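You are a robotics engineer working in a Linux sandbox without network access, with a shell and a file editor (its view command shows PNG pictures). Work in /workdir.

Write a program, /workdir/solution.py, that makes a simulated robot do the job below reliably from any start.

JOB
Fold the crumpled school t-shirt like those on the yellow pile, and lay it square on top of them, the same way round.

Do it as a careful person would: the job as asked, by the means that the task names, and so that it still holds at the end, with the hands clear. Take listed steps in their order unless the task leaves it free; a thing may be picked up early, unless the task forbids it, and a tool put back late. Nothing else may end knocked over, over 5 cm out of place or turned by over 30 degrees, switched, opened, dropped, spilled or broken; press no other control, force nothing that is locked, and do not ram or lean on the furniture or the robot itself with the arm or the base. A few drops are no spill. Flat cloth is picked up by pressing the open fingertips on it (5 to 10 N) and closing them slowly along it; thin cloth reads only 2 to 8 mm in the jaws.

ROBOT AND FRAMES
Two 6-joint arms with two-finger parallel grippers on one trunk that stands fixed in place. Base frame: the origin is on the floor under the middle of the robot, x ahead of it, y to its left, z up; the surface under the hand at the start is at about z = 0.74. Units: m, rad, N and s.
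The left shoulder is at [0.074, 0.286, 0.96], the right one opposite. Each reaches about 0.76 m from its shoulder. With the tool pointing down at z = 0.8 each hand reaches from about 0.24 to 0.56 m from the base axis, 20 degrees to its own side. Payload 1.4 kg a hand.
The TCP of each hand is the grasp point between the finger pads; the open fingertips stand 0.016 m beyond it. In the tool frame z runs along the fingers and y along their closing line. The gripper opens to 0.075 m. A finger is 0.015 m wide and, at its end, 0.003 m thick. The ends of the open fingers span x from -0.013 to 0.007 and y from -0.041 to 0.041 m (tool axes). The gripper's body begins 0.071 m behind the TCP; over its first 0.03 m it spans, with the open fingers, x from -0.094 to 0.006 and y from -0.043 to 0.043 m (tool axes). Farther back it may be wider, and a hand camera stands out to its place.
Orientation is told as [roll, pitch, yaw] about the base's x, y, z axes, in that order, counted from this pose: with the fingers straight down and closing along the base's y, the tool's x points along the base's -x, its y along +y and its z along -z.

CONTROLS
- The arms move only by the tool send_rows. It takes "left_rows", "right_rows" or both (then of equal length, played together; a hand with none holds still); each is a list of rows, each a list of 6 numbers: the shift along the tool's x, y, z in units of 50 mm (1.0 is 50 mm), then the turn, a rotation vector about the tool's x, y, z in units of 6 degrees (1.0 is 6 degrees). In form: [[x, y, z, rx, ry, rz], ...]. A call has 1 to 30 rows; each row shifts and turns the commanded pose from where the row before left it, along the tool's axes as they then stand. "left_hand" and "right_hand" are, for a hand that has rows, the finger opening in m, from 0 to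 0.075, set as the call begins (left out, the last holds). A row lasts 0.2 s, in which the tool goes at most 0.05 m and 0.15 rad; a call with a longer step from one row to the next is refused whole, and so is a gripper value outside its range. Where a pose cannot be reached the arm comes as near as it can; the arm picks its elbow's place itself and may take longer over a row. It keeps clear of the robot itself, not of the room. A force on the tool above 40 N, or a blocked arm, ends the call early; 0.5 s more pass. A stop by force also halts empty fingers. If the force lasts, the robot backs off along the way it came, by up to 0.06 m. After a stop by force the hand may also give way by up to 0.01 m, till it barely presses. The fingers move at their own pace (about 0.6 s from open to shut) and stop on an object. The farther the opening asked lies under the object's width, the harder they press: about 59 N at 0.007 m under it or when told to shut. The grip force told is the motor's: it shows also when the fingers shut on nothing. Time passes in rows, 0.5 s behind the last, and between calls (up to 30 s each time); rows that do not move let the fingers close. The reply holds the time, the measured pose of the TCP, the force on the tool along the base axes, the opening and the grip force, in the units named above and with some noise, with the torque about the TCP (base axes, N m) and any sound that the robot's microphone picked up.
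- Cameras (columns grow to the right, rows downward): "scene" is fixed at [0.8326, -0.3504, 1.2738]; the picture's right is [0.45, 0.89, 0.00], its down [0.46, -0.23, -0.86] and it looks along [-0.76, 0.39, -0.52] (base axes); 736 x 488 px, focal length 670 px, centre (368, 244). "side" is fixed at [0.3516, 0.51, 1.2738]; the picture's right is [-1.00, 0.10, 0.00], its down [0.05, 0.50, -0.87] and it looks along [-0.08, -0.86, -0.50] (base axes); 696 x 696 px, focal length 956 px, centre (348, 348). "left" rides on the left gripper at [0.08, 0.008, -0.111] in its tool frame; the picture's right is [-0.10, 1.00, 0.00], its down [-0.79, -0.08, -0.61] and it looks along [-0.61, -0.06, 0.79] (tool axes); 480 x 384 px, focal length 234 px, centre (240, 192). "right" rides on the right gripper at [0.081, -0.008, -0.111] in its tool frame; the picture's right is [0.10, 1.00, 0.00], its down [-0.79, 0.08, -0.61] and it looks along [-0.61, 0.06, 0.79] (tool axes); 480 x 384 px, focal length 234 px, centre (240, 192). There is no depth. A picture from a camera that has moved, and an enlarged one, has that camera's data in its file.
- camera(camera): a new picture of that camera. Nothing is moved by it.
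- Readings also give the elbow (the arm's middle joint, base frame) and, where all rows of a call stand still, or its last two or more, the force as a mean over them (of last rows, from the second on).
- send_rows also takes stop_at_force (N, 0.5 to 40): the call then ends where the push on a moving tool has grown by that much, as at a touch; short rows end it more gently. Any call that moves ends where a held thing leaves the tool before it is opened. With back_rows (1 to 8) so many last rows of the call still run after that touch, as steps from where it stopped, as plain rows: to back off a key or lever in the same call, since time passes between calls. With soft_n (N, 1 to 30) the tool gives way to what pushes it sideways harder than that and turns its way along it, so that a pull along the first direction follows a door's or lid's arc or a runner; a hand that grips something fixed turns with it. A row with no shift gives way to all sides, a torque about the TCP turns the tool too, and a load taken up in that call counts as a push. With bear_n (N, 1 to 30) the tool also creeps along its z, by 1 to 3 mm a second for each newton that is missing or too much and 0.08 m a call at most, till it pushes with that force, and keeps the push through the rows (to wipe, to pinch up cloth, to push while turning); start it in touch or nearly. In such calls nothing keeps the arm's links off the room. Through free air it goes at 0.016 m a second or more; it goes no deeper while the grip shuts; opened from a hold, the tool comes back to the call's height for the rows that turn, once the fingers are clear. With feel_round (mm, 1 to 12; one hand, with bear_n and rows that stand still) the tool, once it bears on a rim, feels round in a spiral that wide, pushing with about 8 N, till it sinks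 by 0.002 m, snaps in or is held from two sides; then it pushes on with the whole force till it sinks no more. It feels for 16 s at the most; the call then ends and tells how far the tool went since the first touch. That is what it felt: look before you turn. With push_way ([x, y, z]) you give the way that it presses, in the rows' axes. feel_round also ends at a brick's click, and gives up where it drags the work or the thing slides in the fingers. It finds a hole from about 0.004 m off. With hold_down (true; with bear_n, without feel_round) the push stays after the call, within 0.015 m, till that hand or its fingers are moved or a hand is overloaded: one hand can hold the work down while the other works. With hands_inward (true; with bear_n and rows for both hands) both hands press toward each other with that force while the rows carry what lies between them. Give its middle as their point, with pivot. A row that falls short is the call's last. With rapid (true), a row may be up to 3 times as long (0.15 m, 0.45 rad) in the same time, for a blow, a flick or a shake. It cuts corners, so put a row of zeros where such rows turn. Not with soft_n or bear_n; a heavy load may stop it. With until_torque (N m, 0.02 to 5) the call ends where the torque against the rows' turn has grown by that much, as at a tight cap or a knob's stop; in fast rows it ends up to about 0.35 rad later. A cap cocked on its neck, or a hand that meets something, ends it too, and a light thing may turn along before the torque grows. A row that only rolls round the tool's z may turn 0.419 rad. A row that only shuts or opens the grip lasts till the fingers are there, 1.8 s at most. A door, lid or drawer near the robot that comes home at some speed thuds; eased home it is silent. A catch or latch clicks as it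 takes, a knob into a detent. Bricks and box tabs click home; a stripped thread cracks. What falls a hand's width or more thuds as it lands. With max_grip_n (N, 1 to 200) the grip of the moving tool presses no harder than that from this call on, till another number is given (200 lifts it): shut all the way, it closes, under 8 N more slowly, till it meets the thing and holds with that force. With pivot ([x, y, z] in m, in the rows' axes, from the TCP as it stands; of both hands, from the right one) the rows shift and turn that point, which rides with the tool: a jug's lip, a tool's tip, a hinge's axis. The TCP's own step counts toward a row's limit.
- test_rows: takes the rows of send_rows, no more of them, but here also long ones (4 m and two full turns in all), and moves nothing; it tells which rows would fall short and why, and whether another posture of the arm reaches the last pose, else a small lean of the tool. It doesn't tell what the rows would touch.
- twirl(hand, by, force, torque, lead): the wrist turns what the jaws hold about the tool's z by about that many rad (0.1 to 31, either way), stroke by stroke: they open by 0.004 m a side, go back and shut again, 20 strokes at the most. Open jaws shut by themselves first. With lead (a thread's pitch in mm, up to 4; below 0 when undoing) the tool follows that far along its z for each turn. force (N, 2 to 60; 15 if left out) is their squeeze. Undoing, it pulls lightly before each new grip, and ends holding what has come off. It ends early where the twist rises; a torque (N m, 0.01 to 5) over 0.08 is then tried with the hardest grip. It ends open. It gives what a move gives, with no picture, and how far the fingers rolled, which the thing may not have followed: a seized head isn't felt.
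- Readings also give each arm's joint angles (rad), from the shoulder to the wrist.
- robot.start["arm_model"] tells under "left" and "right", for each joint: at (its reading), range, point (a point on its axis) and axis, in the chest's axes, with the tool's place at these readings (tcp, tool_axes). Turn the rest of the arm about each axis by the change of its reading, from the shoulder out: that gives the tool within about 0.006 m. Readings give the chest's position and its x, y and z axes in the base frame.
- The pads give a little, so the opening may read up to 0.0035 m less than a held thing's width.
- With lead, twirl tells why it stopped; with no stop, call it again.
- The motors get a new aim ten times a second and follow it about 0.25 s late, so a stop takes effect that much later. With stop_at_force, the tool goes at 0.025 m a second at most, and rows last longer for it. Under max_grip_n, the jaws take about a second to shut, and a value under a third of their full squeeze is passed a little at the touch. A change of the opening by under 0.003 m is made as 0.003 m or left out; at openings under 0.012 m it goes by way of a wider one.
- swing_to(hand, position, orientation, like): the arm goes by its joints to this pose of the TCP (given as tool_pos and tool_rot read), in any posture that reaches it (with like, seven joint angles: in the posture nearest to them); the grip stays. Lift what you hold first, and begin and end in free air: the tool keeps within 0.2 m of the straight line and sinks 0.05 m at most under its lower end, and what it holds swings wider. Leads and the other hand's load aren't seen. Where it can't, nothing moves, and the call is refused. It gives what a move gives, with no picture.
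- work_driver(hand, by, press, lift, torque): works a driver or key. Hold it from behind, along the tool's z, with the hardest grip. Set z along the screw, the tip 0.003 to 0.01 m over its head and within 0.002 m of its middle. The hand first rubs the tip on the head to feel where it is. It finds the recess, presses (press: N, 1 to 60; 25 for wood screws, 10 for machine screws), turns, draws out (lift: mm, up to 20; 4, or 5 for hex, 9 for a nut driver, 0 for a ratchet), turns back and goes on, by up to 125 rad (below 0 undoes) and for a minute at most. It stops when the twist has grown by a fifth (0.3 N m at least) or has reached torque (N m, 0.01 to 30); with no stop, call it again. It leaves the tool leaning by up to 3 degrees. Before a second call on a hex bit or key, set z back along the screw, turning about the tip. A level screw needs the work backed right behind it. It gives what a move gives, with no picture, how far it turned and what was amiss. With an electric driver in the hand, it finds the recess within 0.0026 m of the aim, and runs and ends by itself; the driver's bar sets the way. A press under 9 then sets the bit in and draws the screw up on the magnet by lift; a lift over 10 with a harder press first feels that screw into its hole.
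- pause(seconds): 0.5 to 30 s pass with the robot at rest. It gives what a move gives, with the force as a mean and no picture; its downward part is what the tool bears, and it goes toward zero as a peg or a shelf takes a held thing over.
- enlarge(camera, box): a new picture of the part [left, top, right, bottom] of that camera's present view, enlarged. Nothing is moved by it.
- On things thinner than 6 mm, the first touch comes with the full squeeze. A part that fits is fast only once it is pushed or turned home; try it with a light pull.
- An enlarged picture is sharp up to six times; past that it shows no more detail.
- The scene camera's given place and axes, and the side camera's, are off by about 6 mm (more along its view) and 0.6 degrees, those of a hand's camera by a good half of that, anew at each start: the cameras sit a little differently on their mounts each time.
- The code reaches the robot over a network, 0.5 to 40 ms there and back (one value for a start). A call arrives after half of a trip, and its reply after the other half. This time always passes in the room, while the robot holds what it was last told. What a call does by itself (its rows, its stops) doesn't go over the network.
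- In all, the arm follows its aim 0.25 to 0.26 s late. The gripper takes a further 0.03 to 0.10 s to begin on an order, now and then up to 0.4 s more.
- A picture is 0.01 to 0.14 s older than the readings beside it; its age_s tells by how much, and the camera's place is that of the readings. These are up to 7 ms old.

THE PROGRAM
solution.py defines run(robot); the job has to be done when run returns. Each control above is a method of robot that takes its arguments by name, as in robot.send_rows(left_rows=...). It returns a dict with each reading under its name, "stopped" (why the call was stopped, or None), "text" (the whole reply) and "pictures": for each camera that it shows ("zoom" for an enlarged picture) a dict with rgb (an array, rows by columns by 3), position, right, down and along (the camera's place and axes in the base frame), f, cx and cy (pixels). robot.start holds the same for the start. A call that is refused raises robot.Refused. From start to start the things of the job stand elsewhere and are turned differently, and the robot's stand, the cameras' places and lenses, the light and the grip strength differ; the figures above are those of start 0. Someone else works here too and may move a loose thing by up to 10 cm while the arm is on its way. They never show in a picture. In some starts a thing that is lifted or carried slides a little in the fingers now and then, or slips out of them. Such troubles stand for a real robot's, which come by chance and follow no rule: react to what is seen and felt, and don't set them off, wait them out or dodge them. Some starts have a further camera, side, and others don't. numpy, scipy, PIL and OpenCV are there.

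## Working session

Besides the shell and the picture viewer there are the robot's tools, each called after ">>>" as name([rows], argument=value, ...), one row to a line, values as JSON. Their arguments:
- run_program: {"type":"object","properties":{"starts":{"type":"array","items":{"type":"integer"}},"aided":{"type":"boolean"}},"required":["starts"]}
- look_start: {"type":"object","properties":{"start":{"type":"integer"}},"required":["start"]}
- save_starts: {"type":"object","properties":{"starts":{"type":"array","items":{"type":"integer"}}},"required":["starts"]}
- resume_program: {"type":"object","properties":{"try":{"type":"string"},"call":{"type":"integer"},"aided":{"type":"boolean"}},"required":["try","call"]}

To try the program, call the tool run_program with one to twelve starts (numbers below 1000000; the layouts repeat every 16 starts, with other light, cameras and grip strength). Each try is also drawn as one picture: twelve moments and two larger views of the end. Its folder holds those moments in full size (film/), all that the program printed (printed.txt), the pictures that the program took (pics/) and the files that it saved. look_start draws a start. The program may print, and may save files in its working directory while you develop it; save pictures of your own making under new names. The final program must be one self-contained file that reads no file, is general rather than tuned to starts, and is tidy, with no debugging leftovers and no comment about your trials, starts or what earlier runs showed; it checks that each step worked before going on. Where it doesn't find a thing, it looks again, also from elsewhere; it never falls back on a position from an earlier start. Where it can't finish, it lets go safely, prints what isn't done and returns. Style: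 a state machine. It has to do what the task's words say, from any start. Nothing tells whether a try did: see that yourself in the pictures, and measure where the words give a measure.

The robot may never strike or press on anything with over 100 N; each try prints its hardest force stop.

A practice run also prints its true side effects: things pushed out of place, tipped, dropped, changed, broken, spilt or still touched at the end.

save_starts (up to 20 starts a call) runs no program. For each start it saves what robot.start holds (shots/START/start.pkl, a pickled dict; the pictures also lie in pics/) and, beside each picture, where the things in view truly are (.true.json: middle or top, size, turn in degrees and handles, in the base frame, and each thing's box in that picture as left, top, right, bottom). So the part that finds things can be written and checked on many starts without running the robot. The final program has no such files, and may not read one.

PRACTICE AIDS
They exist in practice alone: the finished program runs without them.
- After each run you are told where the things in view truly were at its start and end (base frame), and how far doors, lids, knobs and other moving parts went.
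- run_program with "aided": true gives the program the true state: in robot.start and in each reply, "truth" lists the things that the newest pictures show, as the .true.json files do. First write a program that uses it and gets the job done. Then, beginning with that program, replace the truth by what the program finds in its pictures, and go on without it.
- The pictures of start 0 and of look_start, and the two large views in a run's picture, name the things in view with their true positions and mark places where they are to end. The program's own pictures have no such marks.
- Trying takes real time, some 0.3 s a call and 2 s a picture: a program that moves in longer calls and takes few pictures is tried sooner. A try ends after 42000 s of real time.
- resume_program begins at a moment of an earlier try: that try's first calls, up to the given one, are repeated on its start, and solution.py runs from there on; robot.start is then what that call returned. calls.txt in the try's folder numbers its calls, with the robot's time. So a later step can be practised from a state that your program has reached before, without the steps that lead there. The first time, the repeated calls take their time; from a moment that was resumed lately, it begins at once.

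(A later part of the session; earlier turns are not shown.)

```bash
cd /workdir; cat dev/src/30_move*
```

```text
# ---------------------------------------------------------------- moving

# The radius of gyration of the folded shirt.
GYRATION = 0.08
PARKED = {hand: np.array([0.25 * side, 0.0, 1.75, 1.35, 0.0, 0.0]) for hand, side in SIDE.items()}


class Setback(Exception):
    """A step did not work out; the job lets go and takes stock anew."""


class Hands:
    """Moves both arms along true fingertip poses and takes their pictures."""

    def __init__(self, robot):
        self.robot = robot
        self.arms = {hand: Arm(hand, robot.start) for hand in SIDE}
        self.lookouts, self.bundle, self.time = {}, None, 0.0

    def __getitem__(self, hand):
        return self.arms[hand]

    def send(self, aims, grip=None, touching=False, **options):
        """Play commanded poses, one a row, and check the hold; returns how many were played up to one that fell short."""
        length = len(next(iter(aims.values()))[0])
        for first in range(0, length, 30):
            call = dict(options)
            for hand, (places, axes) in aims.items():
                arm = self.arms[hand]
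                p = np.r_[[arm.aim[0]], places[first:first + 30]]
                R = np.r_[[arm.aim[1]], axes[first:first + 30]]
                shifts = np.einsum('nji,nj->ni', R[:-1], np.diff(p, axis=0)) / 0.05
                turns = Rotation.from_matrix(np.swapaxes(R[:-1], 1, 2) @ R[1:]).as_rotvec() / np.radians(6)
                call[hand + '_rows'] = np.hstack([shifts, turns]).tolist()
                if grip and hand in grip:
                    call[hand + '_hand'] = float(grip[hand])
                    arm.holding &= grip[hand] == 0
            try:
                reply = self.robot.send_rows(**call)
            except self.robot.Refused as refusal:
                raise Setback('a move was refused: %s' % refusal)
            self.time = reply['time']
            for hand, (places, axes) in aims.items():
                self.arms[hand].aim = places[:first + 30][-1], axes[:first + 30][-1]
            for arm in self.arms.values():
                arm.note(reply)
            short = re.search(r'row (\d+)', ' '.join(note for name, note in reply.items() if 'out of reach' in name))
            self.trace_call(call, reply)  # DEV
            if short or reply['stopped'] or first + 30 >= length:
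                for hand in aims:
                    self._follow(self.arms[hand], bool(short or reply['stopped']), touching)
            for arm in self.arms.values():
                if arm.holding and arm.width < 0.0006:
                    arm.holding = False
                    raise Setback('the shirt slipped from the fingers')
            if reply['stopped']:
                raise Setback('a move was stopped: %s' % reply['stopped'])
            if short:
                return first + int(short[1])
        return length

    @staticmethod
    def _follow(arm, cut_short, touching):
        """Keep the commanded pose in step with the robot's, which a stop or a push shifts."""
        if touching and not cut_short:
            arm.unsure = True
            return
        share = 1.0 if cut_short or arm.unsure else 0.4
        lag = Rotation.from_matrix(arm.read[1] @ arm.aim[1].T).as_rotvec()
        arm.aim = arm.aim[0] + share * (arm.read[0] - arm.aim[0]), turn(share * lag) @ arm.aim[1]
        arm.unsure = cut_short

    def play(self, aims, step=0.048, swing=0.145, hold=0, skips=4, **options):
        """Follow commanded poses, equally many for each hand, slower near full stretch; a few that fall short are skipped."""
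        paths, costs = {}, []
        for hand, (places, axes) in aims.items():
            aim = self.arms[hand].aim
            paths[hand] = places, turns = np.r_[[aim[0]], places], Rotation.from_matrix(np.r_[[aim[1]], axes])
            bends = np.maximum(inverse(hand, places, turns.as_matrix())[0][:, 2] - FORE_BEND, 0.2)
            costs += [np.linalg.norm(np.diff(places, axis=0), axis=1) / step,
                      (turns[:-1].inv() * turns[1:]).magnitude() / swing, np.abs(np.diff(1 / bends)) / 0.3]
        clock = np.r_[0, np.cumsum(np.max(costs, 0) + 1e-6)]
        ticks = np.r_[np.linspace(0, clock[-1], int(np.ceil(clock[-1])) + 1)[1:], [clock[-1]] * hold]
        rows = {hand: (np.stack([np.interp(ticks, clock, column) for column in places.T], -1), Slerp(clock, turns)(ticks).as_matrix())
                for hand, (places, turns) in paths.items()}
        done = self.send(rows, **options)
        if done < len(ticks) - hold:
            if not skips:
                raise Setback('a move fell short')
            onwards = min(done + 1, len(ticks) - 1)
            self.play({hand: (places[onwards:], axes[onwards:]) for hand, (places, axes) in rows.items()},
                      step, swing, hold, skips - 1, **options)

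    def glide(self, paths, **options):
        """Follow true fingertip poses."""
        self.play({hand: self.arms[hand].command(np.reshape(tips, (-1, 3)), np.reshape(axes, (-1, 3, 3)))
                   for hand, (tips, axes) in paths.items()}, **options)

    def stay(self, hands, rows=1, **options):
        self.send({hand: tuple(np.repeat(part[None], rows, 0) for part in self.arms[hand].aim) for hand in hands}, **options)

    def course(self, hand, points, turns, tilts, firm, other):
        """Fingertip poses from the present one through points; the tool is to turn and tilt as given."""
        pose = self.arms[hand].pose
        points = np.r_[[pose[0]], np.reshape(points, (-1, 3))]
        shares = np.linspace(0, 1, len(points))[1:]
        yaw, tilt = yaw_and_lean(pose[1])
        turns = np.r_[0, turns * shares if np.isscalar(turns) else turns]
        tilts = np.r_[[tilt], np.broadcast_to(tilts, (len(shares), 2))]
        marks = np.linspace(0, len(shares), 3 * len(shares) + 1)[1:]
        path = np.stack([np.interp(marks, np.arange(len(points)), column) for column in np.c_[points, turns, tilts].T], -1)
        return path[:, :3], self.arms[hand].axes_along(pose[1], path[:, :3], yaw + path[:, 3], path[:, 4:], firm, other)

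    def carry(self, routes, turns=0.0, tilts=(0.0, 0.0), firm=0.3, leans=None, **options):
        """Take the fingertips through points, turning the tools and tilting them from their leans, as far as the reach allows."""
        paths, order = {}, list(routes)
        for hand in order + order[:-1]:
            other = self.arms[OTHER[hand]]
            body = None if other.hand in routes else other.balls
            if other.hand in paths:
                body = balls(other.hand, other.solve(*paths[other.hand])[0])
            wanted = tilts + leans[hand] if leans else tilts
            paths[hand] = self.course(hand, routes[hand], turns, wanted, firm, body)
        self.glide(paths, **options)

    def hang(self, goals, shares=(0.05, 0.35, 0.75, 1), rises=(0.25, 0.6, 0.9, 1)):
        """Lift the shirt with both hands to two places, never drawing them farther apart than at either end."""
        tips = {hand: arm.tip for hand, arm in self.arms.items()}
        middle, line = (tips['left'] + tips['right']) / 2, (tips['left'] - tips['right'])[:2]
        new_middle, new_line = (goals['left'] + goals['right']) / 2, (goals['left'] - goals['right'])[:2]
        swing = wrap(bearing(new_line) - np.pi / 2) - wrap(bearing(line) - np.pi / 2)
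        shares, rises = np.array(shares), np.array(rises)
        halves = (np.linalg.norm(line) * (1 - shares) + np.linalg.norm(new_line) * shares) / 2
        centres = middle[:2] + shares[:, None] * (new_middle - middle)[:2]
        offsets = halves[:, None] * heading(bearing(line) + shares * swing)
        self.carry({hand: at(centres + side * offsets, tips[hand][2] + rises * (goals[hand][2] - tips[hand][2]))
                    for hand, side in SIDE.items()}, swing * shares, firm=0.05)

    def lay_crease(self, routes, out, tilt=0.6, leans=None):
        """Bring a held crease down along routes, tilt it outwards, and leave it with a stroke that lays its ridge flat."""
        tilts = -out * np.minimum(np.linspace(0, tilt + 0.2, len(routes['left'])), tilt)[:, None]
        self.carry(routes, tilts=tilts, firm=6, leans=leans, step=0.04)
        self.stay(routes, grip={hand: 0.025 for hand in routes}, touching=True)
        self.carry({hand: route[-1] + at(np.outer([0.02, 0.025], out), [0.012, 0.09]) for hand, route in routes.items()},
                   tilts=tilts[-1], firm=2, leans=leans, step=0.04)

    def stretch(self, longest):
        """Draw the hands apart step by step till the cloth holds them back; returns the length between them."""
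        left, right = self.arms['left'], self.arms['right']
        line = unit(left.tip - right.tip)
        lag = 0.0
        while lag < 0.014 and np.linalg.norm(left.tip - right.tip) < longest:
            self.carry({hand: self.arms[hand].pose[0] + 0.018 * side * line for hand, side in SIDE.items()}, touching=True)
            lag = (left.aim[0] - left.read[0] - right.aim[0] + right.read[0]) @ line
        left.unsure = right.unsure = False
        return np.linalg.norm(left.tip - right.tip) - 0.3 * lag

    def travel(self, goals, **options):
        """Go by the joints to joint angles, on the shortest of several ways that keeps the arms clear."""
        now = {hand: arm.joints for hand, arm in self.arms.items()}
        last = {**now, **goals}
        free = [hand for hand in SIDE if not self.arms[hand].holding]
        parked = {**now, **{hand: PARKED[hand] for hand in free}}

        def aside(posture, swing, lift):
            return {hand: q + np.array([swing * SIDE[hand], -lift, 0, lift / 2, 0, 0]) * (hand in free)
                    for hand, q in posture.items()}

        def legs(one, two):
            return [[two]] + [[{**one, hand: two[hand]}, two] for hand in SIDE]

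        plans = legs(now, last) + [out + back for out in legs(now, parked) for back in legs(parked, last)]
        for detour in ((0.15, 0), (0.4, 0), (0, 0.25), (0.3, 0.25)):
            leave, come = aside(now, *detour), aside(last, *detour)
            plans += [[leave, last], [come, last], [leave, come, last]]
        cost, aims = min((self._passage([now] + plan) for plan in plans), key=cheapest)
        if cost > 9:  # DEV
            self.trace('travel cost', round(cost, 1))  # DEV
        self.play({hand: aim for hand, aim in aims.items() if hand in goals or np.ptp(aim[0], axis=0).max() > 0.01},
                  step=0.07, swing=0.26, rapid=True, **options)

    def _passage(self, postures):
        """The cost of going through postures of both arms without sinking low, and the commanded poses on the way."""
        shares, aims, ways, faults = np.linspace(0, 1, 17)[:, None], {}, {}, 0
        for hand, arm in self.arms.items():
            q = np.concatenate([one[hand] + shares * (two[hand] - one[hand]) for one, two in zip(postures, postures[1:])])
            places, axes = forward(hand, q)[:2]
            places[:, 2] = np.maximum(places[:, 2], min(places[0, 2], places[-1, 2], TABLE + 0.18))
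            aims[hand], (ways[hand], inside) = (places[1:], axes[1:]), inverse(hand, places, axes)
            faults += shortfall(np.minimum(own_gap(hand, ways[hand], arm.relief), inside / 10), 0.002)
        gaps = gap_between(*(balls(hand, ways[hand]) for hand in SIDE))
        length = np.abs(np.diff(np.hstack(list(ways.values())), axis=0)).max(1).sum()
        return length + 1500 * (faults + shortfall(gaps, CLEARANCE)) + 100 * shortfall(gaps, 0.025), aims

    def stand_aside(self, hands):
        """Park empty hands high up before their own shoulders."""
        self.rise(hands)
        self.travel({hand: PARKED[hand] for hand in hands})

    def rise(self, hands, height=TABLE + 0.11, **options):
        """Lift hands straight out of the cloth."""
        low = [hand for hand in hands if self.arms[hand].pose[0][2] < height - 0.01]
        if low:
            self.carry({hand: at(self.arms[hand].pose[0], height) for hand in low}, **options)

    def let_go(self, hands, opening=0.03):
        if hands:
            self.stay(hands, grip={hand: opening for hand in hands}, touching=True)
            self.rise(hands)

    def view(self, hand):
        view = View(hand, self.robot.camera(camera=hand)['pictures'][hand], self.arms)
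        if self.arms[hand].white is not None:
            view.classify(self.arms[hand].white)
        return view

    def _lookouts(self, hand):
        """Many high postures of an arm, with the place and axes of its camera."""
        if hand not in self.lookouts:
            q = np.random.default_rng(0).uniform([-1.1, -0.5, 0.6, 0.9, -0.6, -1.95], [1.1, 0.9, 1.9, 1.46, 0.6, 1.95],
                                                 (9000, 6))
            p, R = forward(hand, q)[:2]
            good = (p[:, 2] > TABLE + 0.2) & (R[:, 2, 2] < -0.7) & (np.abs(p[:, 1]) < 0.66)
            good &= own_gap(hand, q, self.arms[hand].relief) > 0.02
            side = SIDE[hand]
            axes = np.array([[-0.1 * side, 0.995, 0], [-0.785, -0.079 * side, -0.615], [-0.612, -0.061 * side, 0.789]])
            self.lookouts[hand] = q[good], p[good] + R[good] @ HAND_CAMERA, axes @ np.swapaxes(R[good], 1, 2)
        return self.lookouts[hand]

    def _best_lookout(self, hand, points, known, other, taken, focus):
        """The posture whose picture adds the most to what is known of these points, and shows all those in focus."""
        def gain(shown):
            return np.maximum(shown - known, 0).mean(1) + 0.3 * shown[:, focus].min(1, initial=1)

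        q, places, axes = self._lookouts(hand)
        rays = points - places[:, None]
        local = rays @ np.swapaxes(axes, 1, 2)
        cells = np.clip(local[..., :2] / np.maximum(local[..., 2:], 1e-3) * [SIDE[hand], 1] * 50 + 60, 0, 119).astype(int)
        clear = np.zeros((120, 120), np.uint8)
        clear[23:98, 13:108] = 1
        cv2.fillPoly(clear, [(GRIPPER_OUTLINE * 50 + 60).astype(np.int32)], 0)
        quality = grown(clear, -3)[cells[..., 1], cells[..., 0]] * (0.4 - 0.6 * unit(rays)[..., 2] ** 3)
        effort = np.abs(q - self.arms[hand].joints).max(1)
        for view in taken:
            effort += 10 * (np.linalg.norm(places - view.lens.position, axis=1) < 0.1)
        order = np.argsort(0.03 * effort - gain(quality))[:150]
        ways, room = unit(rays[order]), other - places[order, None]
        hidden = (np.linalg.norm(np.cross(ways[:, :, None], room[:, None]), axis=-1) < BALLS[:, 4] + 0.025).any(-1)
        quality = quality[order] * ~hidden
        score = gain(quality) - 0.03 * effort[order]
        score += 10 * np.minimum(gap_between(balls(hand, q[order]), other) - 0.04, 0)
        return q[order[np.argmax(score)]], quality[np.argmax(score)]

    def look(self, points, hands=tuple(SIDE), rounds=3, least=1):
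        """Views from empty hands that together show these points; where several are asked for, each shows their middle."""
        self.rise(hands)
        known, views = np.zeros(len(points)), []
        focus = np.linalg.norm(points - points.mean(0), axis=1) < 0.08 * (least > 1)
        for _ in range(rounds):
            goals, expected = {}, known
            for hand in sorted(hands, key=lambda name: -SIDE[name] * points[:, 1].mean()):
                other = OTHER[hand]
                if other in goals:
                    body = balls(other, goals[other])
                elif other in hands:
                    body = balls(other, PARKED[other])
                else:
                    body = self.arms[other].balls
                goals[hand], quality = self._best_lookout(hand, points, 0.8 * expected, body, views, focus)
                expected = np.maximum(expected, quality)
            self.travel(goals, grip={hand: OPEN for hand in hands}, hold=3)
            for view in map(self.view, hands):
                views.append(view)
                shown = ndimage.map_coordinates(view.clear, view.lens.project(points)[:, ::-1].T, order=0)
                known = np.maximum(known, shown * (0.4 - 0.6 * unit(points - view.lens.position)[:, 2] ** 3))
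            if (known > 0.45).mean() >= 0.97 and len(views) >= least:
                break
        self.bundle.add(views)
        return views

    def pinch_poses(self, hand, spot, closing, slant, goal, turning, onwards, z):
        """Tool axes that reach a spot with level fingertips, their joint angles (as read, then true) and costs; the best first.

        The tool is to turn by so much on its way to a goal, or else to go onwards by a list of (shift, tilt).
        """
        yaws = np.radians(np.arange(0, 360, 15)) + bearing(closing)
        yaws, leans = (a.ravel() for a in np.meshgrid(yaws, np.radians(np.arange(-45, 46, 5))))
        R = posed(yaws, heading(yaws) * leans[:, None])
        cost = 1.5 * leans ** 2 + (wrap(yaws + np.pi / 2 - bearing(closing), np.pi) / slant) ** 2
        useful = (cost < 20) & (inverse(hand, at(spot, z + 0.05), R)[1] > -0.3)
        R, cost = R[useful], cost[useful]
        shifts, tilts = map(np.array, zip((0 * UP, (0, 0)), (0.07 * UP, (0, 0)), *onwards))
        tips, axes = at(spot, z) + shifts, turn(at(-across(tilts), 0.0)) @ R[:, None]
        q, slack = self.arms[hand].solve(tips, axes)
        base = shoulder_axis(hand)[:2]
        roll = q[:, 0, 5] - turning + (0 if goal is None else bearing(goal[:2] - base) - bearing(spot - base))
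        cost += 0.05 * (q[:, 0, 5] ** 2 + roll ** 2) + 5 * np.maximum(np.abs(roll) - 1.9, 0) - 4 * np.clip(slack, -0.5, 0).sum(1)
        order = np.argsort(cost)
        order = order[slack[order, :2].min(1) > 0][:40]
        true = inverse(hand, tips - axes[order] @ FINGERTIP, axes[order])[0]
        return R[order], np.concatenate([q[order], true], 1), cost[order]

    def choose(self, grips, slant=0.6, goals=None, turning=0.0, onwards=(), z=TABLE):
        """The best (spot, tool axes) for one or both hands at their (spot, way inwards), and the cost."""
        axes, joints, costs = zip(*(self.pinch_poses(hand, spot, across(inward), slant, goals and goals[hand], turning, onwards, z)
                                    for hand, (spot, inward) in grips.items()))
        total = costs[0]
        if len(grips) > 1:
            one, two = grips
            gaps = gap_between(balls(one, joints[0][:, None]), balls(two, joints[1][None]))
            total = costs[0][:, None] + costs[1] + 120 * np.maximum(0.032 - gaps.min(-1), 0)
            total[gaps[..., :2].min(-1) < CLEARANCE] = np.inf
        if not np.isfinite(total).any():
            return None, np.inf
        picks = np.unravel_index(total.argmin(), total.shape)
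        return {hand: (grips[hand][0], own[pick]) for hand, own, pick in zip(grips, axes, picks)}, total.min()

    def press(self, grasps, opening, force, z=TABLE, top=0.025):
        """Bring open fingertips over each (spot, axes), and press them on the cloth."""
        self.rise(list(grasps), z + 0.07)
        above = {hand: self.arms[hand].solve(at(spot, z + 0.07), R)[0] for hand, (spot, R) in grasps.items()}
        idle = [hand for hand in SIDE if hand not in grasps and not self.arms[hand].holding]
        if idle:
            above[idle[0]] = PARKED[idle[0]]
        self.travel(above, grip={hand: opening for hand in grasps})
        self.bear(grasps, force, z, top)

    def bear(self, grasps, force, z, top):
        """Come down from the top of the cloth to a height, and bear on it till the push shows."""
        self.glide({hand: ([at(spot, z + top), at(spot, z + 0.004)], [R, R]) for hand, (spot, R) in grasps.items()},
                   step=0.025, touching=True)
        for _ in range(3):
            self.stay(grasps, 2, bear_n=force, touching=True)
            if min(self.arms[hand].push for hand in grasps) > 0.6 * force:
                break
        for hand in grasps:
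            arm = self.arms[hand]
            arm.aim = at(arm.aim[0], arm.read[0][2] - 0.001 * force), arm.aim[1]

    def pinch(self, grasps, centre, opening=0.04, top=0.025, z=TABLE, least=0.0008):
        """Press open fingertips on the cloth and close them along it; with too little a hand tries again, harder and farther in."""
        if grasps is None:
            raise Setback('the shirt is out of reach')
        self.press(grasps, opening, 6, z, top)
        for last in (False, True):
            self.stay(grasps, grip={hand: 0.0 for hand in grasps}, max_grip_n=50, touching=True)
            for hand in grasps:
                self.arms[hand].holding = self.arms[hand].width > (0.0008 if last else least)
            grasps = {hand: (spot + 0.007 * unit(centre - spot), R) for hand, (spot, R) in grasps.items() if not self.arms[hand].holding}
            if not grasps:
                return
            if last:
                raise Setback('the fingers shut on nothing')
            self.glide({hand: (at(spot, z + top), R) for hand, (spot, R) in grasps.items()}, hold=2,
                       grip={hand: opening for hand in grasps})
            self.bear(grasps, 9, z, top)

    def level_axes(self, hand, tips, turns, left):
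        """Tool axes that keep both fingertips level through as many points as they can, turning so; and their cost.

        It costs what is given in left to stop at a point.
        """
        yaws, leans = np.radians(np.arange(0, 360, 10))[:, None, None] + turns[:, None], np.radians(np.arange(-48, 49, 4))
        R = posed(yaws + 0 * leans, heading(yaws) * leans[:, None])
        q, slack = self.arms[hand].solve(tips[:, None], R)
        slack[:, 0] = np.minimum(slack[:, 0], self.arms[hand].solve(tips[0] + 0.06 * UP, R[:, 0])[1])
        costs = np.where(slack > 0, 0.5 * leans ** 2 + 0.03 * q[..., 5] ** 2 + 2 * np.maximum(0.1 - slack, 0), np.inf)
        totals = np.maximum.accumulate(costs.min(2), 1) + left
        yaw, last = np.unravel_index(totals.argmin(), totals.shape)
        return R[yaw, np.arange(len(tips)), costs[yaw].argmin(1)][:last + 1], totals.min()

    def shove(self, frames, z, force):
        """Press one open hand on the packet and slide it through frames; returns the last that the hand gets to."""
        turns, options = np.unwrap([frames[0].angle_to(frame) for frame in frames]), []
        left = np.linalg.norm([frames[-1].origin - frame.origin for frame in frames], axis=1) + 0.1 * np.abs(turns[-1] - turns)
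        shift = frames[0].local(frames[-1].origin)
        lever = -GYRATION ** 2 * turns[-1] * across(shift) / (shift @ shift + 1e-5)
        for hand, offset in itertools.product(SIDE, (0, 0.02, 0.04, 0.06)):
            hold = np.clip(lever + offset * unit(frames[-1].local(shoulder_axis(hand))), (-0.065, -0.042), (0.05, 0.042))
            tips = at([frame.place(hold) for frame in frames], z)
            stops = 10 * left + (left > 0) + 2 * (left > 0.8 * left[0]) + offset * (3 + 60 * (left[0] - left))
            axes, cost = self.level_axes(hand, tips, turns, stops)
            options.append((cost, hand, tips[:len(axes)], axes))
        cost, hand, tips, axes = min(options, key=cheapest)
        self.trace('shove', hand, round(cost, 2), len(tips), len(frames), np.r_[yaw_and_lean(axes[0])], np.r_[yaw_and_lean(axes[-1])], 'hold', frames[0].local(tips[0]), tips[-1], round(turns[-1], 2), shift)  # DEV
        if len(tips) < 2:
            raise Setback('the folded shirt is out of reach')
        self.press({hand: (tips[0, :2], axes[0])}, OPEN, force, z, 0.035)
        sunk = self.arms[hand].pose[0][2] - z
        self.glide({hand: (tips[1:] + sunk * UP, axes[1:])}, step=0.03, swing=0.12, bear_n=force, touching=True)
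        lag = np.clip(at(tips[-1] - self.arms[hand].tip, 0.0), -0.015, 0.015)
        self.glide({hand: (tips[-1] + sunk * UP + lag, axes[-1])}, bear_n=force, touching=True)
        self.rise([hand], z + 0.11, firm=2)
        return frames[len(tips) - 1]


def shortfall(gaps, wanted):
    """By how much the gaps on a way fall below what is wanted, and below those at its ends."""
    return max(min(wanted, gaps[0], gaps[-1]) - gaps.min(), 0)


def yaw_and_lean(R):
    """The yaw and lean from which posed gives these tool axes."""
    lean = unit(R[:2, 2]) * np.arctan2(np.linalg.norm(R[:2, 2]), -R[2, 2])
    return bearing(-(turn(at(across(lean), 0.0)) @ R)[:, 0]), lean
```

```bash
cd /workdir; sed -n 1,420p dev/src/50_job*
```

```text
# ---------------------------------------------------------------- the job

# Postures for the first look round: radius, outward swing, height, lean and spin of the tool.
SURVEY = [(0.20, -35, 1.02, 0, 0), (0.30, -35, 0.98, 0, 60), (0.25, -25, 1.08, 20, 0), (0.42, -10, 0.95, 0, -80),
          (0.42, 20, 0.90, 25, 0), (0.33, 40, 0.98, 0, 0), (0.22, 35, 1.02, 0, 0)]
# How far from the hem the hands hold the crease of a side.
CREASE = np.array([0.025, 0.375])
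# Ways of the fingertips as (distance, height). Any two corners: from the middle of the place where the shirt is to lie.
CORNER_LAY = np.array([(-0.2, 0.48), (-0.2, 0.39), (-0.14, 0.31), (0.16, 0.08), (0.2, 0.04), (0.2, 0.03)])
# The hem: towards the collar, from where the hem is to lie.
HEM_LAY = np.array([(0.41, 0.49), (0.40, 0.42), (0.37, 0.36), (0.07, 0.08), (0.01, 0.04)])
# The creases of the sides: outwards, from where the first is to lie and from where the second is pinched.
FIRST_TUCK = np.array([(-0.37, 0.38), (-0.345, 0.32), (-0.14, 0.13), (-0.075, 0.05), (-0.035, 0.027), (0.0, 0.018)])
SECOND_TUCK = np.array([(-0.02, 0.03), (-0.075, 0.11), (-0.15, 0.168), (-0.118, 0.155), (-0.09, 0.095), (-0.075, 0.045),
                        (-0.045, 0.026), (-0.015, 0.018)])
# The middle crease: towards the collar, from where it is pinched.
ROLL = np.array([(0.015, 0.035), (0.07, 0.1), (0.13, 0.124), (0.05, 0.124), (-0.05, 0.115), (-0.125, 0.09), (-0.165, 0.05),
                 (-0.19, 0.022)])
ROLL_TILT = 0.4
# The packet's fold on its way onto the pile: share of the way, height over the pile, the swerve that swings a packet from
# off a corner into line, share of the tool's turn, and its tilt.
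DRAG = np.array([(-0.05, 0.005, 0, 0, 0), (-0.03, 0.05, 0, 0, 0), (0.25, 0.065, 0.06, 0, 0), (0.5, 0.065, 0.125, 0.2, 0.1),
                 (0.72, 0.065, 0.1, 0.6, 0.2), (0.88, 0.038, 0.05, 0.9, 0.5), (1, 0.018, 0, 1, 0.6)])
# Seconds after which the job is given up: while the shirt is being opened out, and while it is being folded.
OPENING_TIME, FOLDING_TIME, STEP_LIMIT = 850, 1000, 150


def crease_routes(profile, side, offset, upper):
    """Routes for both ends of a side's crease in the shirt's frame, with the upper hand at the shoulder."""
    profile = (np.array(profile, float) + (offset, 0)) * (side, 1)
    return {hand: np.insert(profile, 0, along, 1) for hand, along in zip((OTHER[upper], upper), CREASE)}


def part(routes, first, last=None):
    return {hand: route[first:last] for hand, route in routes.items()}


def leans_of(grasps):
    return {hand: yaw_and_lean(R)[1] for hand, (_, R) in grasps.items()}


def least_cost(choice):
    return choice[1]


class Job:
    """The state machine: each state is a method that returns the next one, or None at the end."""

    def __init__(self, robot):
        self.hands = Hands(robot)
        self.table = self.free = self.things = self.room = self.pile = None
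        self.views = self.cloth = self.frame = self.packet = self.badge = self.ends = self.corners = None
        self.lead, self.side, self.lay_sign, self.span, self.by_hem = 'left', 1, 1, 0.0, False
        self.folds, self.tries, self.stacking = 0, collections.Counter(), False
        self.undone = 'the shirt is not folded'

    def attempt(self, name, most):
        """Count a try of a step; whether it may still be made before the shirt is shaken out anew."""
        self.tries[name] += 1
        return self.tries[name] <= most

    def pinch(self, grasps, **options):
        self.hands.pinch(grasps, self.cloth.centre, **options)

    # ---- looking

    def survey(self):
        """Look all round, fit the arms' errors, and find the table, the pile and the shirt."""
        hands, views = self.hands, []
        for radius, swing, height, lean, spin in SURVEY + np.array([0, 10, 0, 0, 0]) * self.tries['survey']:
            goals = {}
            for hand, side in SIDE.items():
                out = heading(np.radians(swing * side))
                R = posed(np.radians((swing + spin) * side), out * np.radians(lean))
                goals[hand] = inverse(hand, at(shoulder_axis(hand)[:2] + radius * out, height), R)[0]
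            hands.travel(goals, hold=2)
            views += map(hands.view, SIDE)
        for hand, arm in hands.arms.items():
            own = [view for view in views if view.lens.hand == hand]
            arm.white = table_white(own)
            for view in own:
                view.classify(arm.white)
        hands.bundle = Bundle(hands.arms, views)
        self.table, bare = find_table(views, hands.bundle.agreed)
        self.free, self.things = find_room(self.table, bare, Map(views, ROOM).cloth)
        self.pile = find_pile(views, self.table)
        for blob in cloth_patches(views, self.table):
            if self.pile is None:
                points = spread_over(ROOM, grown(blob, 15))
                self.pile = find_pile(views + hands.look(points, [nearer_hand(points.mean(0))], least=3), self.table)
        if self.pile is None:
            raise Setback('no pile is in sight')
        self.see_pile()
        self.trace('flat site', round(self.flat_site(0.3)[0], 2))  # DEV
        if self.flat_site(0.3)[0] > 1.8:
            self.room = None
            raise Setback('too little of the table is in reach of both hands')
        self.cloth = self.shirt_in(views, ROOM)
        self.keep('survey', self.cloth.chart, lines=[(self.pile.corners(), (255, 0, 0)), (ROOM.outline(self.room > 0), (0, 0, 255))])  # DEV
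        self.see_shirt(points_in(self.cloth.outline))
        return self.take_stock

    def view_pile(self):
        points = at(points_in(self.pile.corners(), 0.06), self.pile.top)
        return self.hands.look(points, [nearer_hand(self.pile.origin)], least=3)

    def note_pile(self, views):
        """Take over the pile's place from these views; whether they show it well, and about where it was."""
        old = self.pile
        new = find_stack(views, at(old.place(old.badge), old.top))
        self.trace('pile', *((new.origin, new.way, new.top, new.length, new.width, new.badge, new.fullness) if new else ()))  # DEV
        whole = new is not None and new.fullness > 0.93 and old.width - 0.02 < new.width < new.length < COLLAR[0] / 1.6
        if whole:
            self.pile = new
        self.room = depth_in(self.free & ~ROOM.fill(self.pile.corners(0.035)), ROOM)
        relief = np.where(ROOM.fill(self.pile.corners(0.02)), self.pile.top, TABLE)
        relief[grown(self.things, 10) & ~ROOM.fill(self.pile.corners(0.2))] = TABLE + 0.11
        for arm in self.hands.arms.values():
            arm.relief = relief
        return whole and np.abs(new.corners() - old.corners()).max() < 0.04

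    def see_pile(self):
        """Measure the pile from near by, and once more if it is not where it was."""
        if not self.note_pile(self.view_pile()):
            self.note_pile(self.view_pile())

    def shirt_in(self, views, grid):
        """The largest patch of cloth on the table beside the pile."""
        self.views, views = views, list(map(copy.copy, views))
        for view in views:
            view.clear = view.clear & ~view.cover([self.pile.block(TABLE, 0.008)])
        chart = Map(views, grid)
        chart.cloth &= ROOM.sample(self.table, grid.xy) > 0.5
        blobs = chart.blobs()
        if not blobs:
            raise Setback('the shirt is not where it was')
        return Cloth(chart, blobs[0])

    def see_shirt(self, expected, hands=tuple(SIDE), least=1):
        """Look at the points where the shirt should be, and then at whatever of its outline is still unseen."""
        grid = around(expected.mean(0), max(0.42, np.ptp(expected, axis=0).max() / 2 + 0.1))
        views = self.hands.look(expected, hands, least=least)
        self.cloth = self.shirt_in(views, grid)
        for _ in range(2):
            unseen = grown(self.cloth.mask, 4) & ~self.cloth.chart.seen & ~grid.fill(self.pile.corners(0.04))
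            if unseen.sum() < 30 or any(arm.holding for arm in self.hands.arms.values()):
                break
            views += self.hands.look(spread_over(grid, grown(unseen, 12), 40), hands, rounds=1)
            self.cloth = self.shirt_in(views, grid)

    def see_packet(self, frame):
        """Look at the packet from at least two sides, with the hands that are near it."""
        hands = [hand for hand in SIDE if np.linalg.norm(frame.origin - shoulder_axis(hand)[:2]) < 0.75] or list(SIDE)
        self.see_shirt(points_in(frame.place(box((-0.12, 0.12), (-0.1, 0.1)))), hands, 2)

    def take_stock(self):
        """Tell from the shirt's shape how far the work has got, and choose the next step."""
        cloth, pile = self.cloth, self.pile
        badge = cloth.badge(0.012 if self.folds > 1 else 0.004)
        if self.folds > 1 and badge is not None:
            self.packet = packet = Packet(cloth.grid, cloth.mask, badge, TABLE + 0.02)
            self.trace('packet', packet.origin, packet.way, np.array([packet.length, packet.width, packet.fullness, packet.overhang]), packet.badge, badge[2])  # DEV
            self.keep('packet', cloth.chart, [badge], cloth.mask, [(packet.corners(), (255, 0, 0))])  # DEV
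            neat = packet.fullness > 0.94 and packet.overhang < 0.022 and abs(packet.badge[1]) < 0.017
            if neat and abs(packet.width - pile.width - 0.005) < 0.027:
                if self.folds > 2 and abs(packet.length - pile.length - 0.008) < 0.027:
                    return self.stage
                if abs(packet.length - COLLAR[0]) < 0.035 and self.attempt('roll', 3):
                    return self.roll
        if self.folds and badge is not None:
            fit, self.frame, self.side = max((match(cloth, HALF_FOLDED * (1, side)) + (side,) for side in (1, -1)), key=cheapest)
            self.trace('half', round(fit, 3), self.side, self.frame.origin, self.frame.way, self.frame.local(badge))  # DEV
            if fit > 0.91 and self.attempt('second side', 3):
                return self.second_side
        fit, self.frame = match(cloth, FLAT)
        body_fit, body = match(cloth, BODY)
        self.trace('stock', round(fit, 3), round(body_fit, 3), self.frame.origin, self.frame.way, badge is not None and self.frame.local(badge))  # DEV
        self.keep('stock', cloth.chart, [], cloth.mask, [(self.frame.place(FLAT), (0, 255, 0)), (body.place(BODY), (255, 0, 0))])  # DEV
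        if fit > max(body_fit, 0.89 if self.folds else 0.8):
            return self.judge_lay(fit, badge is not None)
        if self.folds:
            return self.take_tip
        held = [] if self.ends is None else cloth.held_corners(self.ends)
        body, misses = settle(body, cloth, RIM[LOWER])
        self.frame = body if body_fit > 0.7 and np.percentile(np.abs(misses), 80) < 0.011 else cloth.find_hem(held)
        if self.frame is not None and self.attempt('hem', 5):
            return self.take_hem
        self.corners = held and cloth.likely_sleeves(held)
        return self.take_corners if self.corners and self.attempt('corners', 4) else self.take_tip

    def judge_lay(self, fit, face_up):
        """The next step for a shirt that lies about flat: to fold it, to turn it over, or to lay one of its ends anew."""
        self.frame, misses = settle(self.frame, self.cloth, RIM)
        top, hem = (np.percentile(np.abs(misses[end]), 80) for end in (~LOWER, LOWER))
        self.trace('lay', self.frame.origin, self.frame.way, np.array([top, hem]), (misses[::3] * 1000).round())  # DEV
        allowed = 0.014 + 0.003 * self.tries['hem']
        if face_up and max(top, hem) < allowed and fit > 0.85 and self.attempt('first side', 3):
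            return self.first_side
        if not self.attempt('hem', 5):
            return self.take_tip
        if top < 0.03 and not face_up:
            return self.turn_over
        return self.take_sleeves if hem > top and self.by_hem else self.take_hem

    # ---- opening the shirt out

    def trail_site(self, lead):
        """The effort, frame and route for drawing the shirt out behind one hand."""
        route, ends = [(-0.22, 0, 0.56), (-0.1, 0, 0.47), (0.27, 0, 0.2)], [(-0.2, 0, 0), (-0.05, 0, 0)]
        plan = {lead: route + ends, OTHER[lead]: ends}
        sites = find_sites(self.room, box((-0.2, 0.3), (-0.08, 0.08)),
                           lambda place: sum(strain(*item).sum(1) for item in place(plan).items()),
                           SIDE[lead] * np.radians(np.arange(-30, 151, 15)))
        effort, site = min(((cost + 0.03 * (bearing(site.way) - SIDE[lead]) ** 2, site) for cost, site in sites), key=cheapest)
        return effort, site, site.above(route)

    def pinch_one(self, places):
        """Pinch one of these places of the outline with one hand, which then leads: a pointed one, easy to draw out."""
        cloth, options = self.cloth, []
        for hand in SIDE:
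            effort = self.trail_site(hand)[0]
            for index in places:
                grasps, cost = self.hands.choose({hand: cloth.grip_at(index, 0.025)})
                options.append((effort + cloth.bluntness[index] + 0.05 * cost, hand, grasps))
        _, self.lead, grasps = min(options, key=cheapest)
        self.pinch(grasps)

    def take_tip(self):
        """Pinch up the most pointed place of the outline."""
        self.pinch_one(np.r_[np.argsort(self.cloth.bluntness)[:150:6], 0:len(self.cloth.outline):40])
        return self.start_afresh

    def start_afresh(self):
        """Forget all progress: the shirt is in one hand, by any place."""
        self.folds, self.lay_sign, self.ends, self.stacking = 0, 1, None, False
        self.undone = 'the shirt is not folded'
        self.tries.clear()
        return self.trail

    def trail(self):
        """Let the shirt hang from one hand and draw it out on the table, so that its lowest corner lies free."""
        hands, lead = self.hands, self.lead
        site, route = self.trail_site(lead)[1:]
        here = hands[lead].tip
        hands.carry({lead: [at(here, max(here[2], TABLE + 0.25)), at((here + route[0]) / 2, TABLE + 0.5), *route]}, firm=0)
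        self.see_shirt(points_in(site.place(box((-0.24, 0.08), (-0.08, 0.08)))), [OTHER[lead]])
        corner = self.cloth.grip_at(self.cloth.tip_towards(-site.way))
        self.trace('trail', lead, site.origin, site.way, 'tip', site.local(corner[0]))  # DEV
        self.keep('trail', self.cloth.chart, [corner[0]], self.cloth.mask)  # DEV
        self.tries['trail'] += 1
        grasps = hands.choose({OTHER[lead]: corner})[0]
        if self.tries['trail'] > 1 and grasps:
            self.pinch(grasps)
            return self.try_span
        hands.let_go([lead])
        self.pinch(hands.choose({lead: corner})[0])
        return self.trail

    def try_span(self):
        """Hold the shirt up taut: if the hands are not far apart they have no opposite corners, and one lets go."""
        if self.hold_taut() > 0.405 or self.tries['trail'] > 2:
            return self.lay_down
        self.hands.let_go([OTHER[self.lead]], OPEN)
        self.hands.stand_aside([OTHER[self.lead]])
        return self.trail

    def spread_site(self, span):
        """The frame and routes for laying the shirt down from two corners so far apart."""
        plan, hem = abreast(CORNER_LAY, self.lay_sign * span), abreast([(-0.14, 0)], self.lay_sign * 0.3)
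        footprint = np.array([(0.21, span / 2), (0.24, 0), (0.21, -span / 2), (0, -0.19), (-0.17, -0.16), (-0.17, 0.16), (0, 0.19)])
        site = find_sites(self.room, footprint, lambda place: route_strain(place(plan)) + route_strain(place(hem)),
                          uncrossed(plan))[0][1]
        return site, site.routes(plan)

    def hold_taut(self):
        """Lift the shirt with both hands and draw them apart; returns the length of cloth between them."""
        hands = self.hands
        apart = np.clip(np.linalg.norm(hands['left'].tip - hands['right'].tip), 0.25, 0.43)
        hands.hang({hand: route[0] for hand, route in
                    self.spread_site(0.48)[0].routes(abreast([(-0.17, 0.48)], self.lay_sign * apart)).items()})
        self.span = hands.stretch(0.52) - 0.012
        self.trace('taut', round(self.span, 3))  # DEV
        return self.span

    def spread(self):
        """Hold the shirt up taut by two corners; if they are no farther apart than those of the hem, lay it as by those."""
        self.side = self.lay_sign
        return self.lay_flat if self.hold_taut() < 2 * HEM[1] + 0.005 else self.lay_down

    def lay_down(self):
        """Draw the shirt down on the table from both hands, with its lowest part trailing."""
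        site, routes = self.spread_site(self.span)
        self.trace('spread', round(self.span, 3), site.origin, site.way)  # DEV
        self.hands.carry(routes, firm=0.05)
        return self.leave(routes, site.place(box((-0.2, 0.24), (-self.span / 2 - 0.03, self.span / 2 + 0.03))), False)

    def leave(self, routes, outline, by_hem):
        """Let go at the ends of the routes, and look at the shirt where it should lie."""
        self.ends, self.lay_sign, self.by_hem = np.array([route[-1, :2] for route in routes.values()]), 1, by_hem
        self.hands.let_go(list(SIDE))
        self.see_shirt(points_in(outline))
        return self.take_stock

    def take_corners(self):
        """Pinch the two corners that are most likely the sleeves; if they cannot be had together, the first alone."""
        grips = [self.cloth.grip_at(corner) for corner in self.corners]
        grasps = min((self.hands.choose(dict(zip(SIDE, grips[::order]))) for order in (1, -1)), key=least_cost)[0]
        self.ends = None
        if grasps is None:
            self.pinch_one(self.corners[:1])
            self.tries['trail'] = 1
            return self.trail
        self.pinch(grasps)
        return self.spread

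    def take_pair(self, corner, outwards):
        """Pinch a corner of the pattern and its mirror image; returns the side of the shirt that the left hand has."""
        cloth, frame = self.cloth, self.frame
        corners = [cloth.grip_at(cloth.tip_towards(np.multiply(outwards, (1, side)) @ frame.axes, frame.place(corner * (1, side)), 0.06))
                   for side in (1, -1)]
        options = []
        for side in (1, -1):
            grasps, cost = self.hands.choose(dict(zip(SIDE, corners[::side])))
            options.append((cost - 3 * side * frame.way[0], side, grasps))
        cost, side, grasps = min(options, key=cheapest)
        self.span, self.ends, self.folds = np.linalg.norm(corners[0][0] - corners[1][0]), None, 0
        self.trace('pair', round(cost, 2), side, 'span', self.span)  # DEV
        self.pinch(grasps)
        return side

    def take_sleeves(self):
        """Pinch both sleeves, to lay the shirt down with the same face up."""
        self.lay_sign = self.take_pair(SLEEVE, (0.3, 1))
        return self.spread

    def turn_over(self):
        """Pinch both sleeves, to lay the shirt down the other way, with the other face up."""
        self.lay_sign = -self.take_pair(SLEEVE, (0.3, 1))
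        return self.spread

    def take_hem(self):
        """Pinch both corners of the hem."""
        self.side = self.take_pair(HEM, (-1, 1))
        return self.lay_flat

    def flat_site(self, span):
        """The effort, frame and routes for laying the shirt down from its hem, such that a crease will be in reach."""
        plan = abreast(HEM_LAY, span)
        creases = [crease_routes([(0, 0)], side, 0.09, upper) for side in (1, -1) for upper in SIDE]

        def effort(place):
            return route_strain(place(plan)) + np.min([crease_strain(place(ends)) for ends in creases], 0)

        cost, site = find_sites(self.room, SHIRT, effort, uncrossed(plan))[0]
        return cost, site, site.routes(plan)

    def lay_flat(self):
        """Hold the shirt up by its hem, and draw it down with the collar trailing."""
        hands = self.hands
        self.frame, routes = self.flat_site(self.side * min(self.span, 0.3))[1:]
        self.trace('lay site', self.frame.origin, self.frame.way)  # DEV
        hands.hang({hand: route[0] for hand, route in routes.items()})
        hands.carry(part(routes, 1), firm=0.5, step=0.04, tilts=np.outer([0, 0, 0.3, 0.5], self.frame.way))
        return self.leave(routes, self.frame.place(SHIRT), True)

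    # ---- folding

    def crease_grasps(self, frame, ends, along, **plans):
        """Grasps and their cost for both ends of a crease that runs along a way, with the fingers closing across it."""
        return self.hands.choose({hand: (frame.place(end[0, :2]), along) for hand, end in ends.items()}, 0.25, **plans)

    def middle_crease(self, frame, along, half):
        """The better grasps for rolling the crease across a strip, their cost, and the side that the left hand has."""
        onwards = [(at(ROLL[index, 0] * frame.way, ROLL[index, 1]), tilt * frame.way) for index, tilt in ((2, 0), (-1, ROLL_TILT))]
        return min((self.crease_grasps(frame, abreast([(along, 0)], 2 * half * side), across(frame.way), onwards=onwards) + (side,)
                    for side in (1, -1)), key=least_cost)

    def strip_sites(self, side, upper):
        """Costs and frames for laying the first crease, such that the other two will be in reach."""
        half, fold = self.pile.width / 2, COLLAR[0] - self.pile.length
        plan = crease_routes(np.r_[FIRST_TUCK, [(0.04, 0.08)]], side, half, upper)

        def effort(place):
            second = [crease_strain(place(crease_routes([(0, 0)], -side, half, hand))) for hand in SIDE]
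            middle = [crease_strain(place(abreast([(fold, 0)], span)), [0.05])
                      + route_strain(place(abreast([(fold + ROLL[-1, 0] - 0.07, 0.1)], span))) for span in (-0.156, 0.156)]
            return route_strain(place(plan)) + np.min(second, 0) + np.min(middle, 0)

        sites = []
        for cost, site in find_sites(self.room, HALF_FOLDED[::5] * (1, -side), effort, uncrossed(plan))[:7]:
            second = min(self.crease_grasps(site, crease_routes([(0, 0)], -side, half, hand), site.way)[1] for hand in SIDE)
            middle = self.middle_crease(site, fold, half - 0.014)[1]
            sites.append((3 * cost + min(second, 20) + min(middle, 20) + 0.3 * abs(site.angle_to(self.pile)), site))
        return sorted(sites, key=cheapest)

    def first_side(self):
        """Hang the shirt from the crease of one side, and lay it down with that side beneath."""
        hands, frame, half, options = self.hands, self.frame, self.pile.width / 2, []
        for side, upper in itertools.product((1, -1), SIDE):
            ends = crease_routes([(-0.003, 0)], side, half, upper)
            if SIDE[upper] * frame.way[1] > -0.3 and self.crease_grasps(frame, ends, frame.way)[1] < 12:
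                for effort, site in self.strip_sites(side, upper)[:2]:
                    routes = site.routes(crease_routes(FIRST_TUCK, side, half, upper))
                    grasps, cost = self.crease_grasps(frame, ends, frame.way, turning=frame.angle_to(site),
                                                      goals={hand: route[-1] for hand, route in routes.items()})
                    steep = sum(max(np.linalg.norm(lean) - 0.5, 0) for lean in leans_of(grasps or {}).values())
                    options.append((cost + effort + 15 * steep, side, site, routes, grasps))
        self.trace('first', [(round(o[0], 1), o[1], o[2].origin, round(np.degrees(bearing(o[2].way)))) for o in options])  # DEV
        if not options:
            return self.take_hem
        _, side, site, routes, grasps = min(options, key=cheapest)
        self.trace('  grasps', grasps and [(h, g[0], np.r_[yaw_and_lean(g[1])]) for h, g in grasps.items()])  # DEV
        self.pinch(grasps, least=0.0023)
        self.folds, self.ends = 1, None
        hands.hang({hand: route[0] for hand, route in routes.items()})
        hands.lay_crease(part(routes, 1), side * across(site.way))
        self.see_shirt(points_in(site.place(HALF_FOLDED * (1, -side))))
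        return self.take_stock
```

```bash
cd /workdir; sed -n '421,$p' dev/src/50_job*
```

```text
    def second_side(self):
        """Pinch the other crease, lift it till its side hangs, and lay it back with that side beneath."""
        hands, side, wanted = self.hands, self.side, self.pile.width - 0.002
        frame, misses = settle(self.frame, self.cloth, (RIM * (1, side))[RIM[:, 1] > -0.06])
        edge = frame.local(self.cloth.outline) * (1, -side)
        edge = edge[(edge[:, 0] > 0.07) & (edge[:, 0] < 0.37) & (edge[:, 1] > 0)]
        first = np.polyval(np.polyfit(*edge.T, 1), CREASE)
        ends = np.c_[CREASE, side * (np.clip(2 * first[1], wanted, wanted + 0.012) - 0.008 - first)]
        self.trace('second', frame.origin, frame.way, first, ends[:, 1], np.abs(misses).max().round(3))  # DEV
        self.keep('first', self.cloth.chart, frame.place(ends), self.cloth.mask, [(frame.place(SHIRT), (0, 255, 0))])  # DEV
        grasps, cost = min((self.crease_grasps(frame, dict(zip(order, ends[:, None])), frame.way)
                            for order in itertools.permutations(SIDE)), key=least_cost)
        self.trace('tuck', round(cost, 2), grasps and [(h, g[0], np.r_[yaw_and_lean(g[1])]) for h, g in grasps.items()])  # DEV
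        self.pinch(grasps)
        self.folds, out = 2, side * across(frame.way)
        routes = {hand: at(spot + SECOND_TUCK[:, :1] * out, TABLE + SECOND_TUCK[:, 1]) for hand, (spot, _) in grasps.items()}
        hands.carry(part(routes, 0, 3), firm=2, step=0.045)
        hands.lay_crease(part(routes, 3), out)
        self.see_shirt(points_in(frame.place(box((0, COLLAR[0]), (-0.1, 0.1)))))
        return self.take_stock

    def roll(self):
        """Pinch the middle crease, and draw it low over the hem, so that the lower half rolls beneath the upper."""
        hands, strip = self.hands, self.packet
        length, half = self.pile.length + 0.008, strip.width / 2 - 0.014
        crease = strip.moved((strip.length / 2 - length, 0))
        grasps, cost, side = self.middle_crease(crease, 0, half)
        self.trace('roll', round(cost, 2), grasps and [(h, g[0], np.r_[yaw_and_lean(g[1])]) for h, g in grasps.items()])  # DEV
        self.pinch(grasps, opening=0.045, top=0.04)
        self.folds, routes = 3, crease.routes(abreast(ROLL, side * (2 * half + 0.004)))
        leans = leans_of(grasps)
        hands.carry(part(routes, 0, 5), firm=6, leans=leans, step=0.045)
        hands.lay_crease(part(routes, 5), -strip.way, ROLL_TILT, leans)
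        self.see_pile()
        self.see_packet(crease.moved((ROLL[-1, 0] + length / 2, 0)))
        return self.take_stock

    # ---- stacking

    def stage(self):
        """Slide the packet round the pile until it lies in its berth."""
        self.undone = 'the folded shirt is not on the pile'
        badge = at(self.pile.place(self.pile.badge), self.pile.top)
        seen = find_badge(self.views, badge, 0.12)
        if seen is not None and np.linalg.norm((seen - badge)[:2]) > 0.025:
            self.see_pile()
        berth, allowed = find_berth(self.pile, self.packet), 0.012 + 0.005 * self.tries['stage']
        along, sideways = berth.local(self.packet.origin)
        if abs(sideways) < allowed and abs(berth.angle_to(self.packet)) < 6 * allowed and -0.002 - 0.4 * allowed < along < 0.05:
            return self.stack if self.attempt('stack', 3) else self.take_tip
        if not self.attempt('stage', 7):
            return self.take_tip
        self.see_packet(self.hands.shove(way_round(self.pile, self.packet, berth), TABLE, 7))
        return self.take_stock

    def stack(self):
        """Take the packet by the middle of its fold, and draw it up onto the pile."""
        hands, packet, pile = self.hands, self.packet, self.pile
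        hand, (shares, heights, swerves, turns, tilts) = nearer_hand(pile.origin), DRAG.T
        spot, goal = packet.place((0.004 - packet.length / 2, 0)), pile.place((0.012 - packet.length / 2, 0))
        way = np.c_[shares * np.linalg.norm(goal - spot), swerves * pile.angle_to(find_berth(pile, packet))]
        route = at(Frame(spot, goal - spot).place(way), pile.top + heights)
        grasps, cost = hands.choose({hand: (spot, across(packet.way))}, 0.5, {hand: route[-1]}, packet.angle_to(pile))
        self.trace('stack', hand, round(cost, 2), grasps and np.r_[yaw_and_lean(grasps[hand][1])], spot, goal)  # DEV
        self.pinch(grasps, top=0.04)
        self.stacking = True
        hands.carry({hand: route}, turns * packet.angle_to(pile), np.outer(tilts, pile.way), 4, leans_of(grasps), step=0.032)
        hands.stay([hand], grip={hand: 0.03}, touching=True)
        hands.rise([hand], pile.top + 0.11, firm=2)
        return self.square_up

    def square_up(self):
        """See how the packet lies on the pile; slide it square if it is not, and take it off again if it is spoilt."""
        views = self.view_pile()
        self.badge = find_badge(views, at(self.pile.place(self.packet.badge), self.pile.top + 0.015), 0.12)
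        if self.badge is None or self.badge[2] < self.pile.top + 0.008:
            if self.attempt('look', 1):
                return self.square_up
            self.stacking = False
            raise Setback('the shirt does not show on the pile')
        pile, packet, missed = locate_on_pile(views, self.pile, self.packet, self.badge)
        shift, askew = packet.local(pile.origin), packet.angle_to(pile)
        error = np.linalg.norm(shift) + 0.11 * abs(askew)
        self.trace('on pile', self.badge, 'pile', pile.origin, round(self.pile.angle_to(pile), 3), 'shift', shift, round(askew, 3), round(error, 3), 'missed', round(missed, 3))  # DEV
        self.keep('stacked', Map(views, around(pile.origin, 0.24), pile.top + 0.008), lines=[(pile.corners(), (255, 0, 0)), (packet.corners(), (0, 0, 255))])  # DEV
        if error > 0.014 + 0.003 * self.tries['square'] and missed < 0.25 and self.attempt('square', 4):
            shift, askew = beyond(shift, askew)
            self.hands.shove([packet.moved(share * shift, share * askew) for share in np.linspace(0, 1, 4)], pile.top + 0.006, 3.5)
            return self.square_up
        if error > 0.03 or missed > 0.16:
            self.undone = 'the shirt does not lie neatly on the pile'
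            return self.take_back
        self.undone = None
        return None

    def take_back(self):
        """Pinch the spoilt packet at its badge, to lift it off the pile."""
        self.lead, spot = nearer_hand(self.badge), self.badge[:2]
        grasps = self.hands.choose({self.lead: (spot, self.pile.way)}, 2.0, z=self.pile.top)[0]
        self.hands.pinch(grasps, self.pile.origin, top=0.05, z=self.pile.top + 0.006)
        self.hands.rise([self.lead], TABLE + 0.36)
        return self.start_afresh

    # ---- when something goes wrong

    def recover(self):
        """After a setback: go on with the shirt as it hangs from one hand, or let it go and look for it anew."""
        hands = self.hands
        hanging = [hand for hand, arm in hands.arms.items() if arm.holding and arm.tip[2] > TABLE + 0.22]
        if hanging:
            self.lead = hanging[0]
            hands.let_go([OTHER[self.lead]], OPEN)
            return self.start_afresh
        hands.let_go(list(SIDE), OPEN)
        if self.room is None:
            return self.survey if self.attempt('survey', 2) else None
        if self.stacking:
            return self.square_up
        self.see_pile()
        self.see_shirt(spread_over(ROOM, self.table & (np.linalg.norm(ROOM.xy, axis=-1) < 0.85)))
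        self.see_shirt(points_in(self.cloth.outline))
        return self.take_stock

    def finish(self):
        """Leave the hands open and clear of everything."""
        self.hands.let_go([hand for hand, arm in self.hands.arms.items() if arm.width < 0.02], OPEN)
        self.hands.stand_aside(list(SIDE))


def run(robot):
    job = Job(robot)
    state = job.survey
    for _ in range(STEP_LIMIT):
        if state is None or job.hands.time > (FOLDING_TIME if job.folds else OPENING_TIME):
            break
        try:
            state = state()
        except (Setback, ValueError, IndexError, TypeError) as setback:
            print('setback:', setback)
            state = job.recover
    try:
        job.finish()
    except Setback as setback:
        print('the hands are not parked:', setback)
    print('not done: ' + job.undone if job.undone else 'the shirt lies folded on the pile')
```

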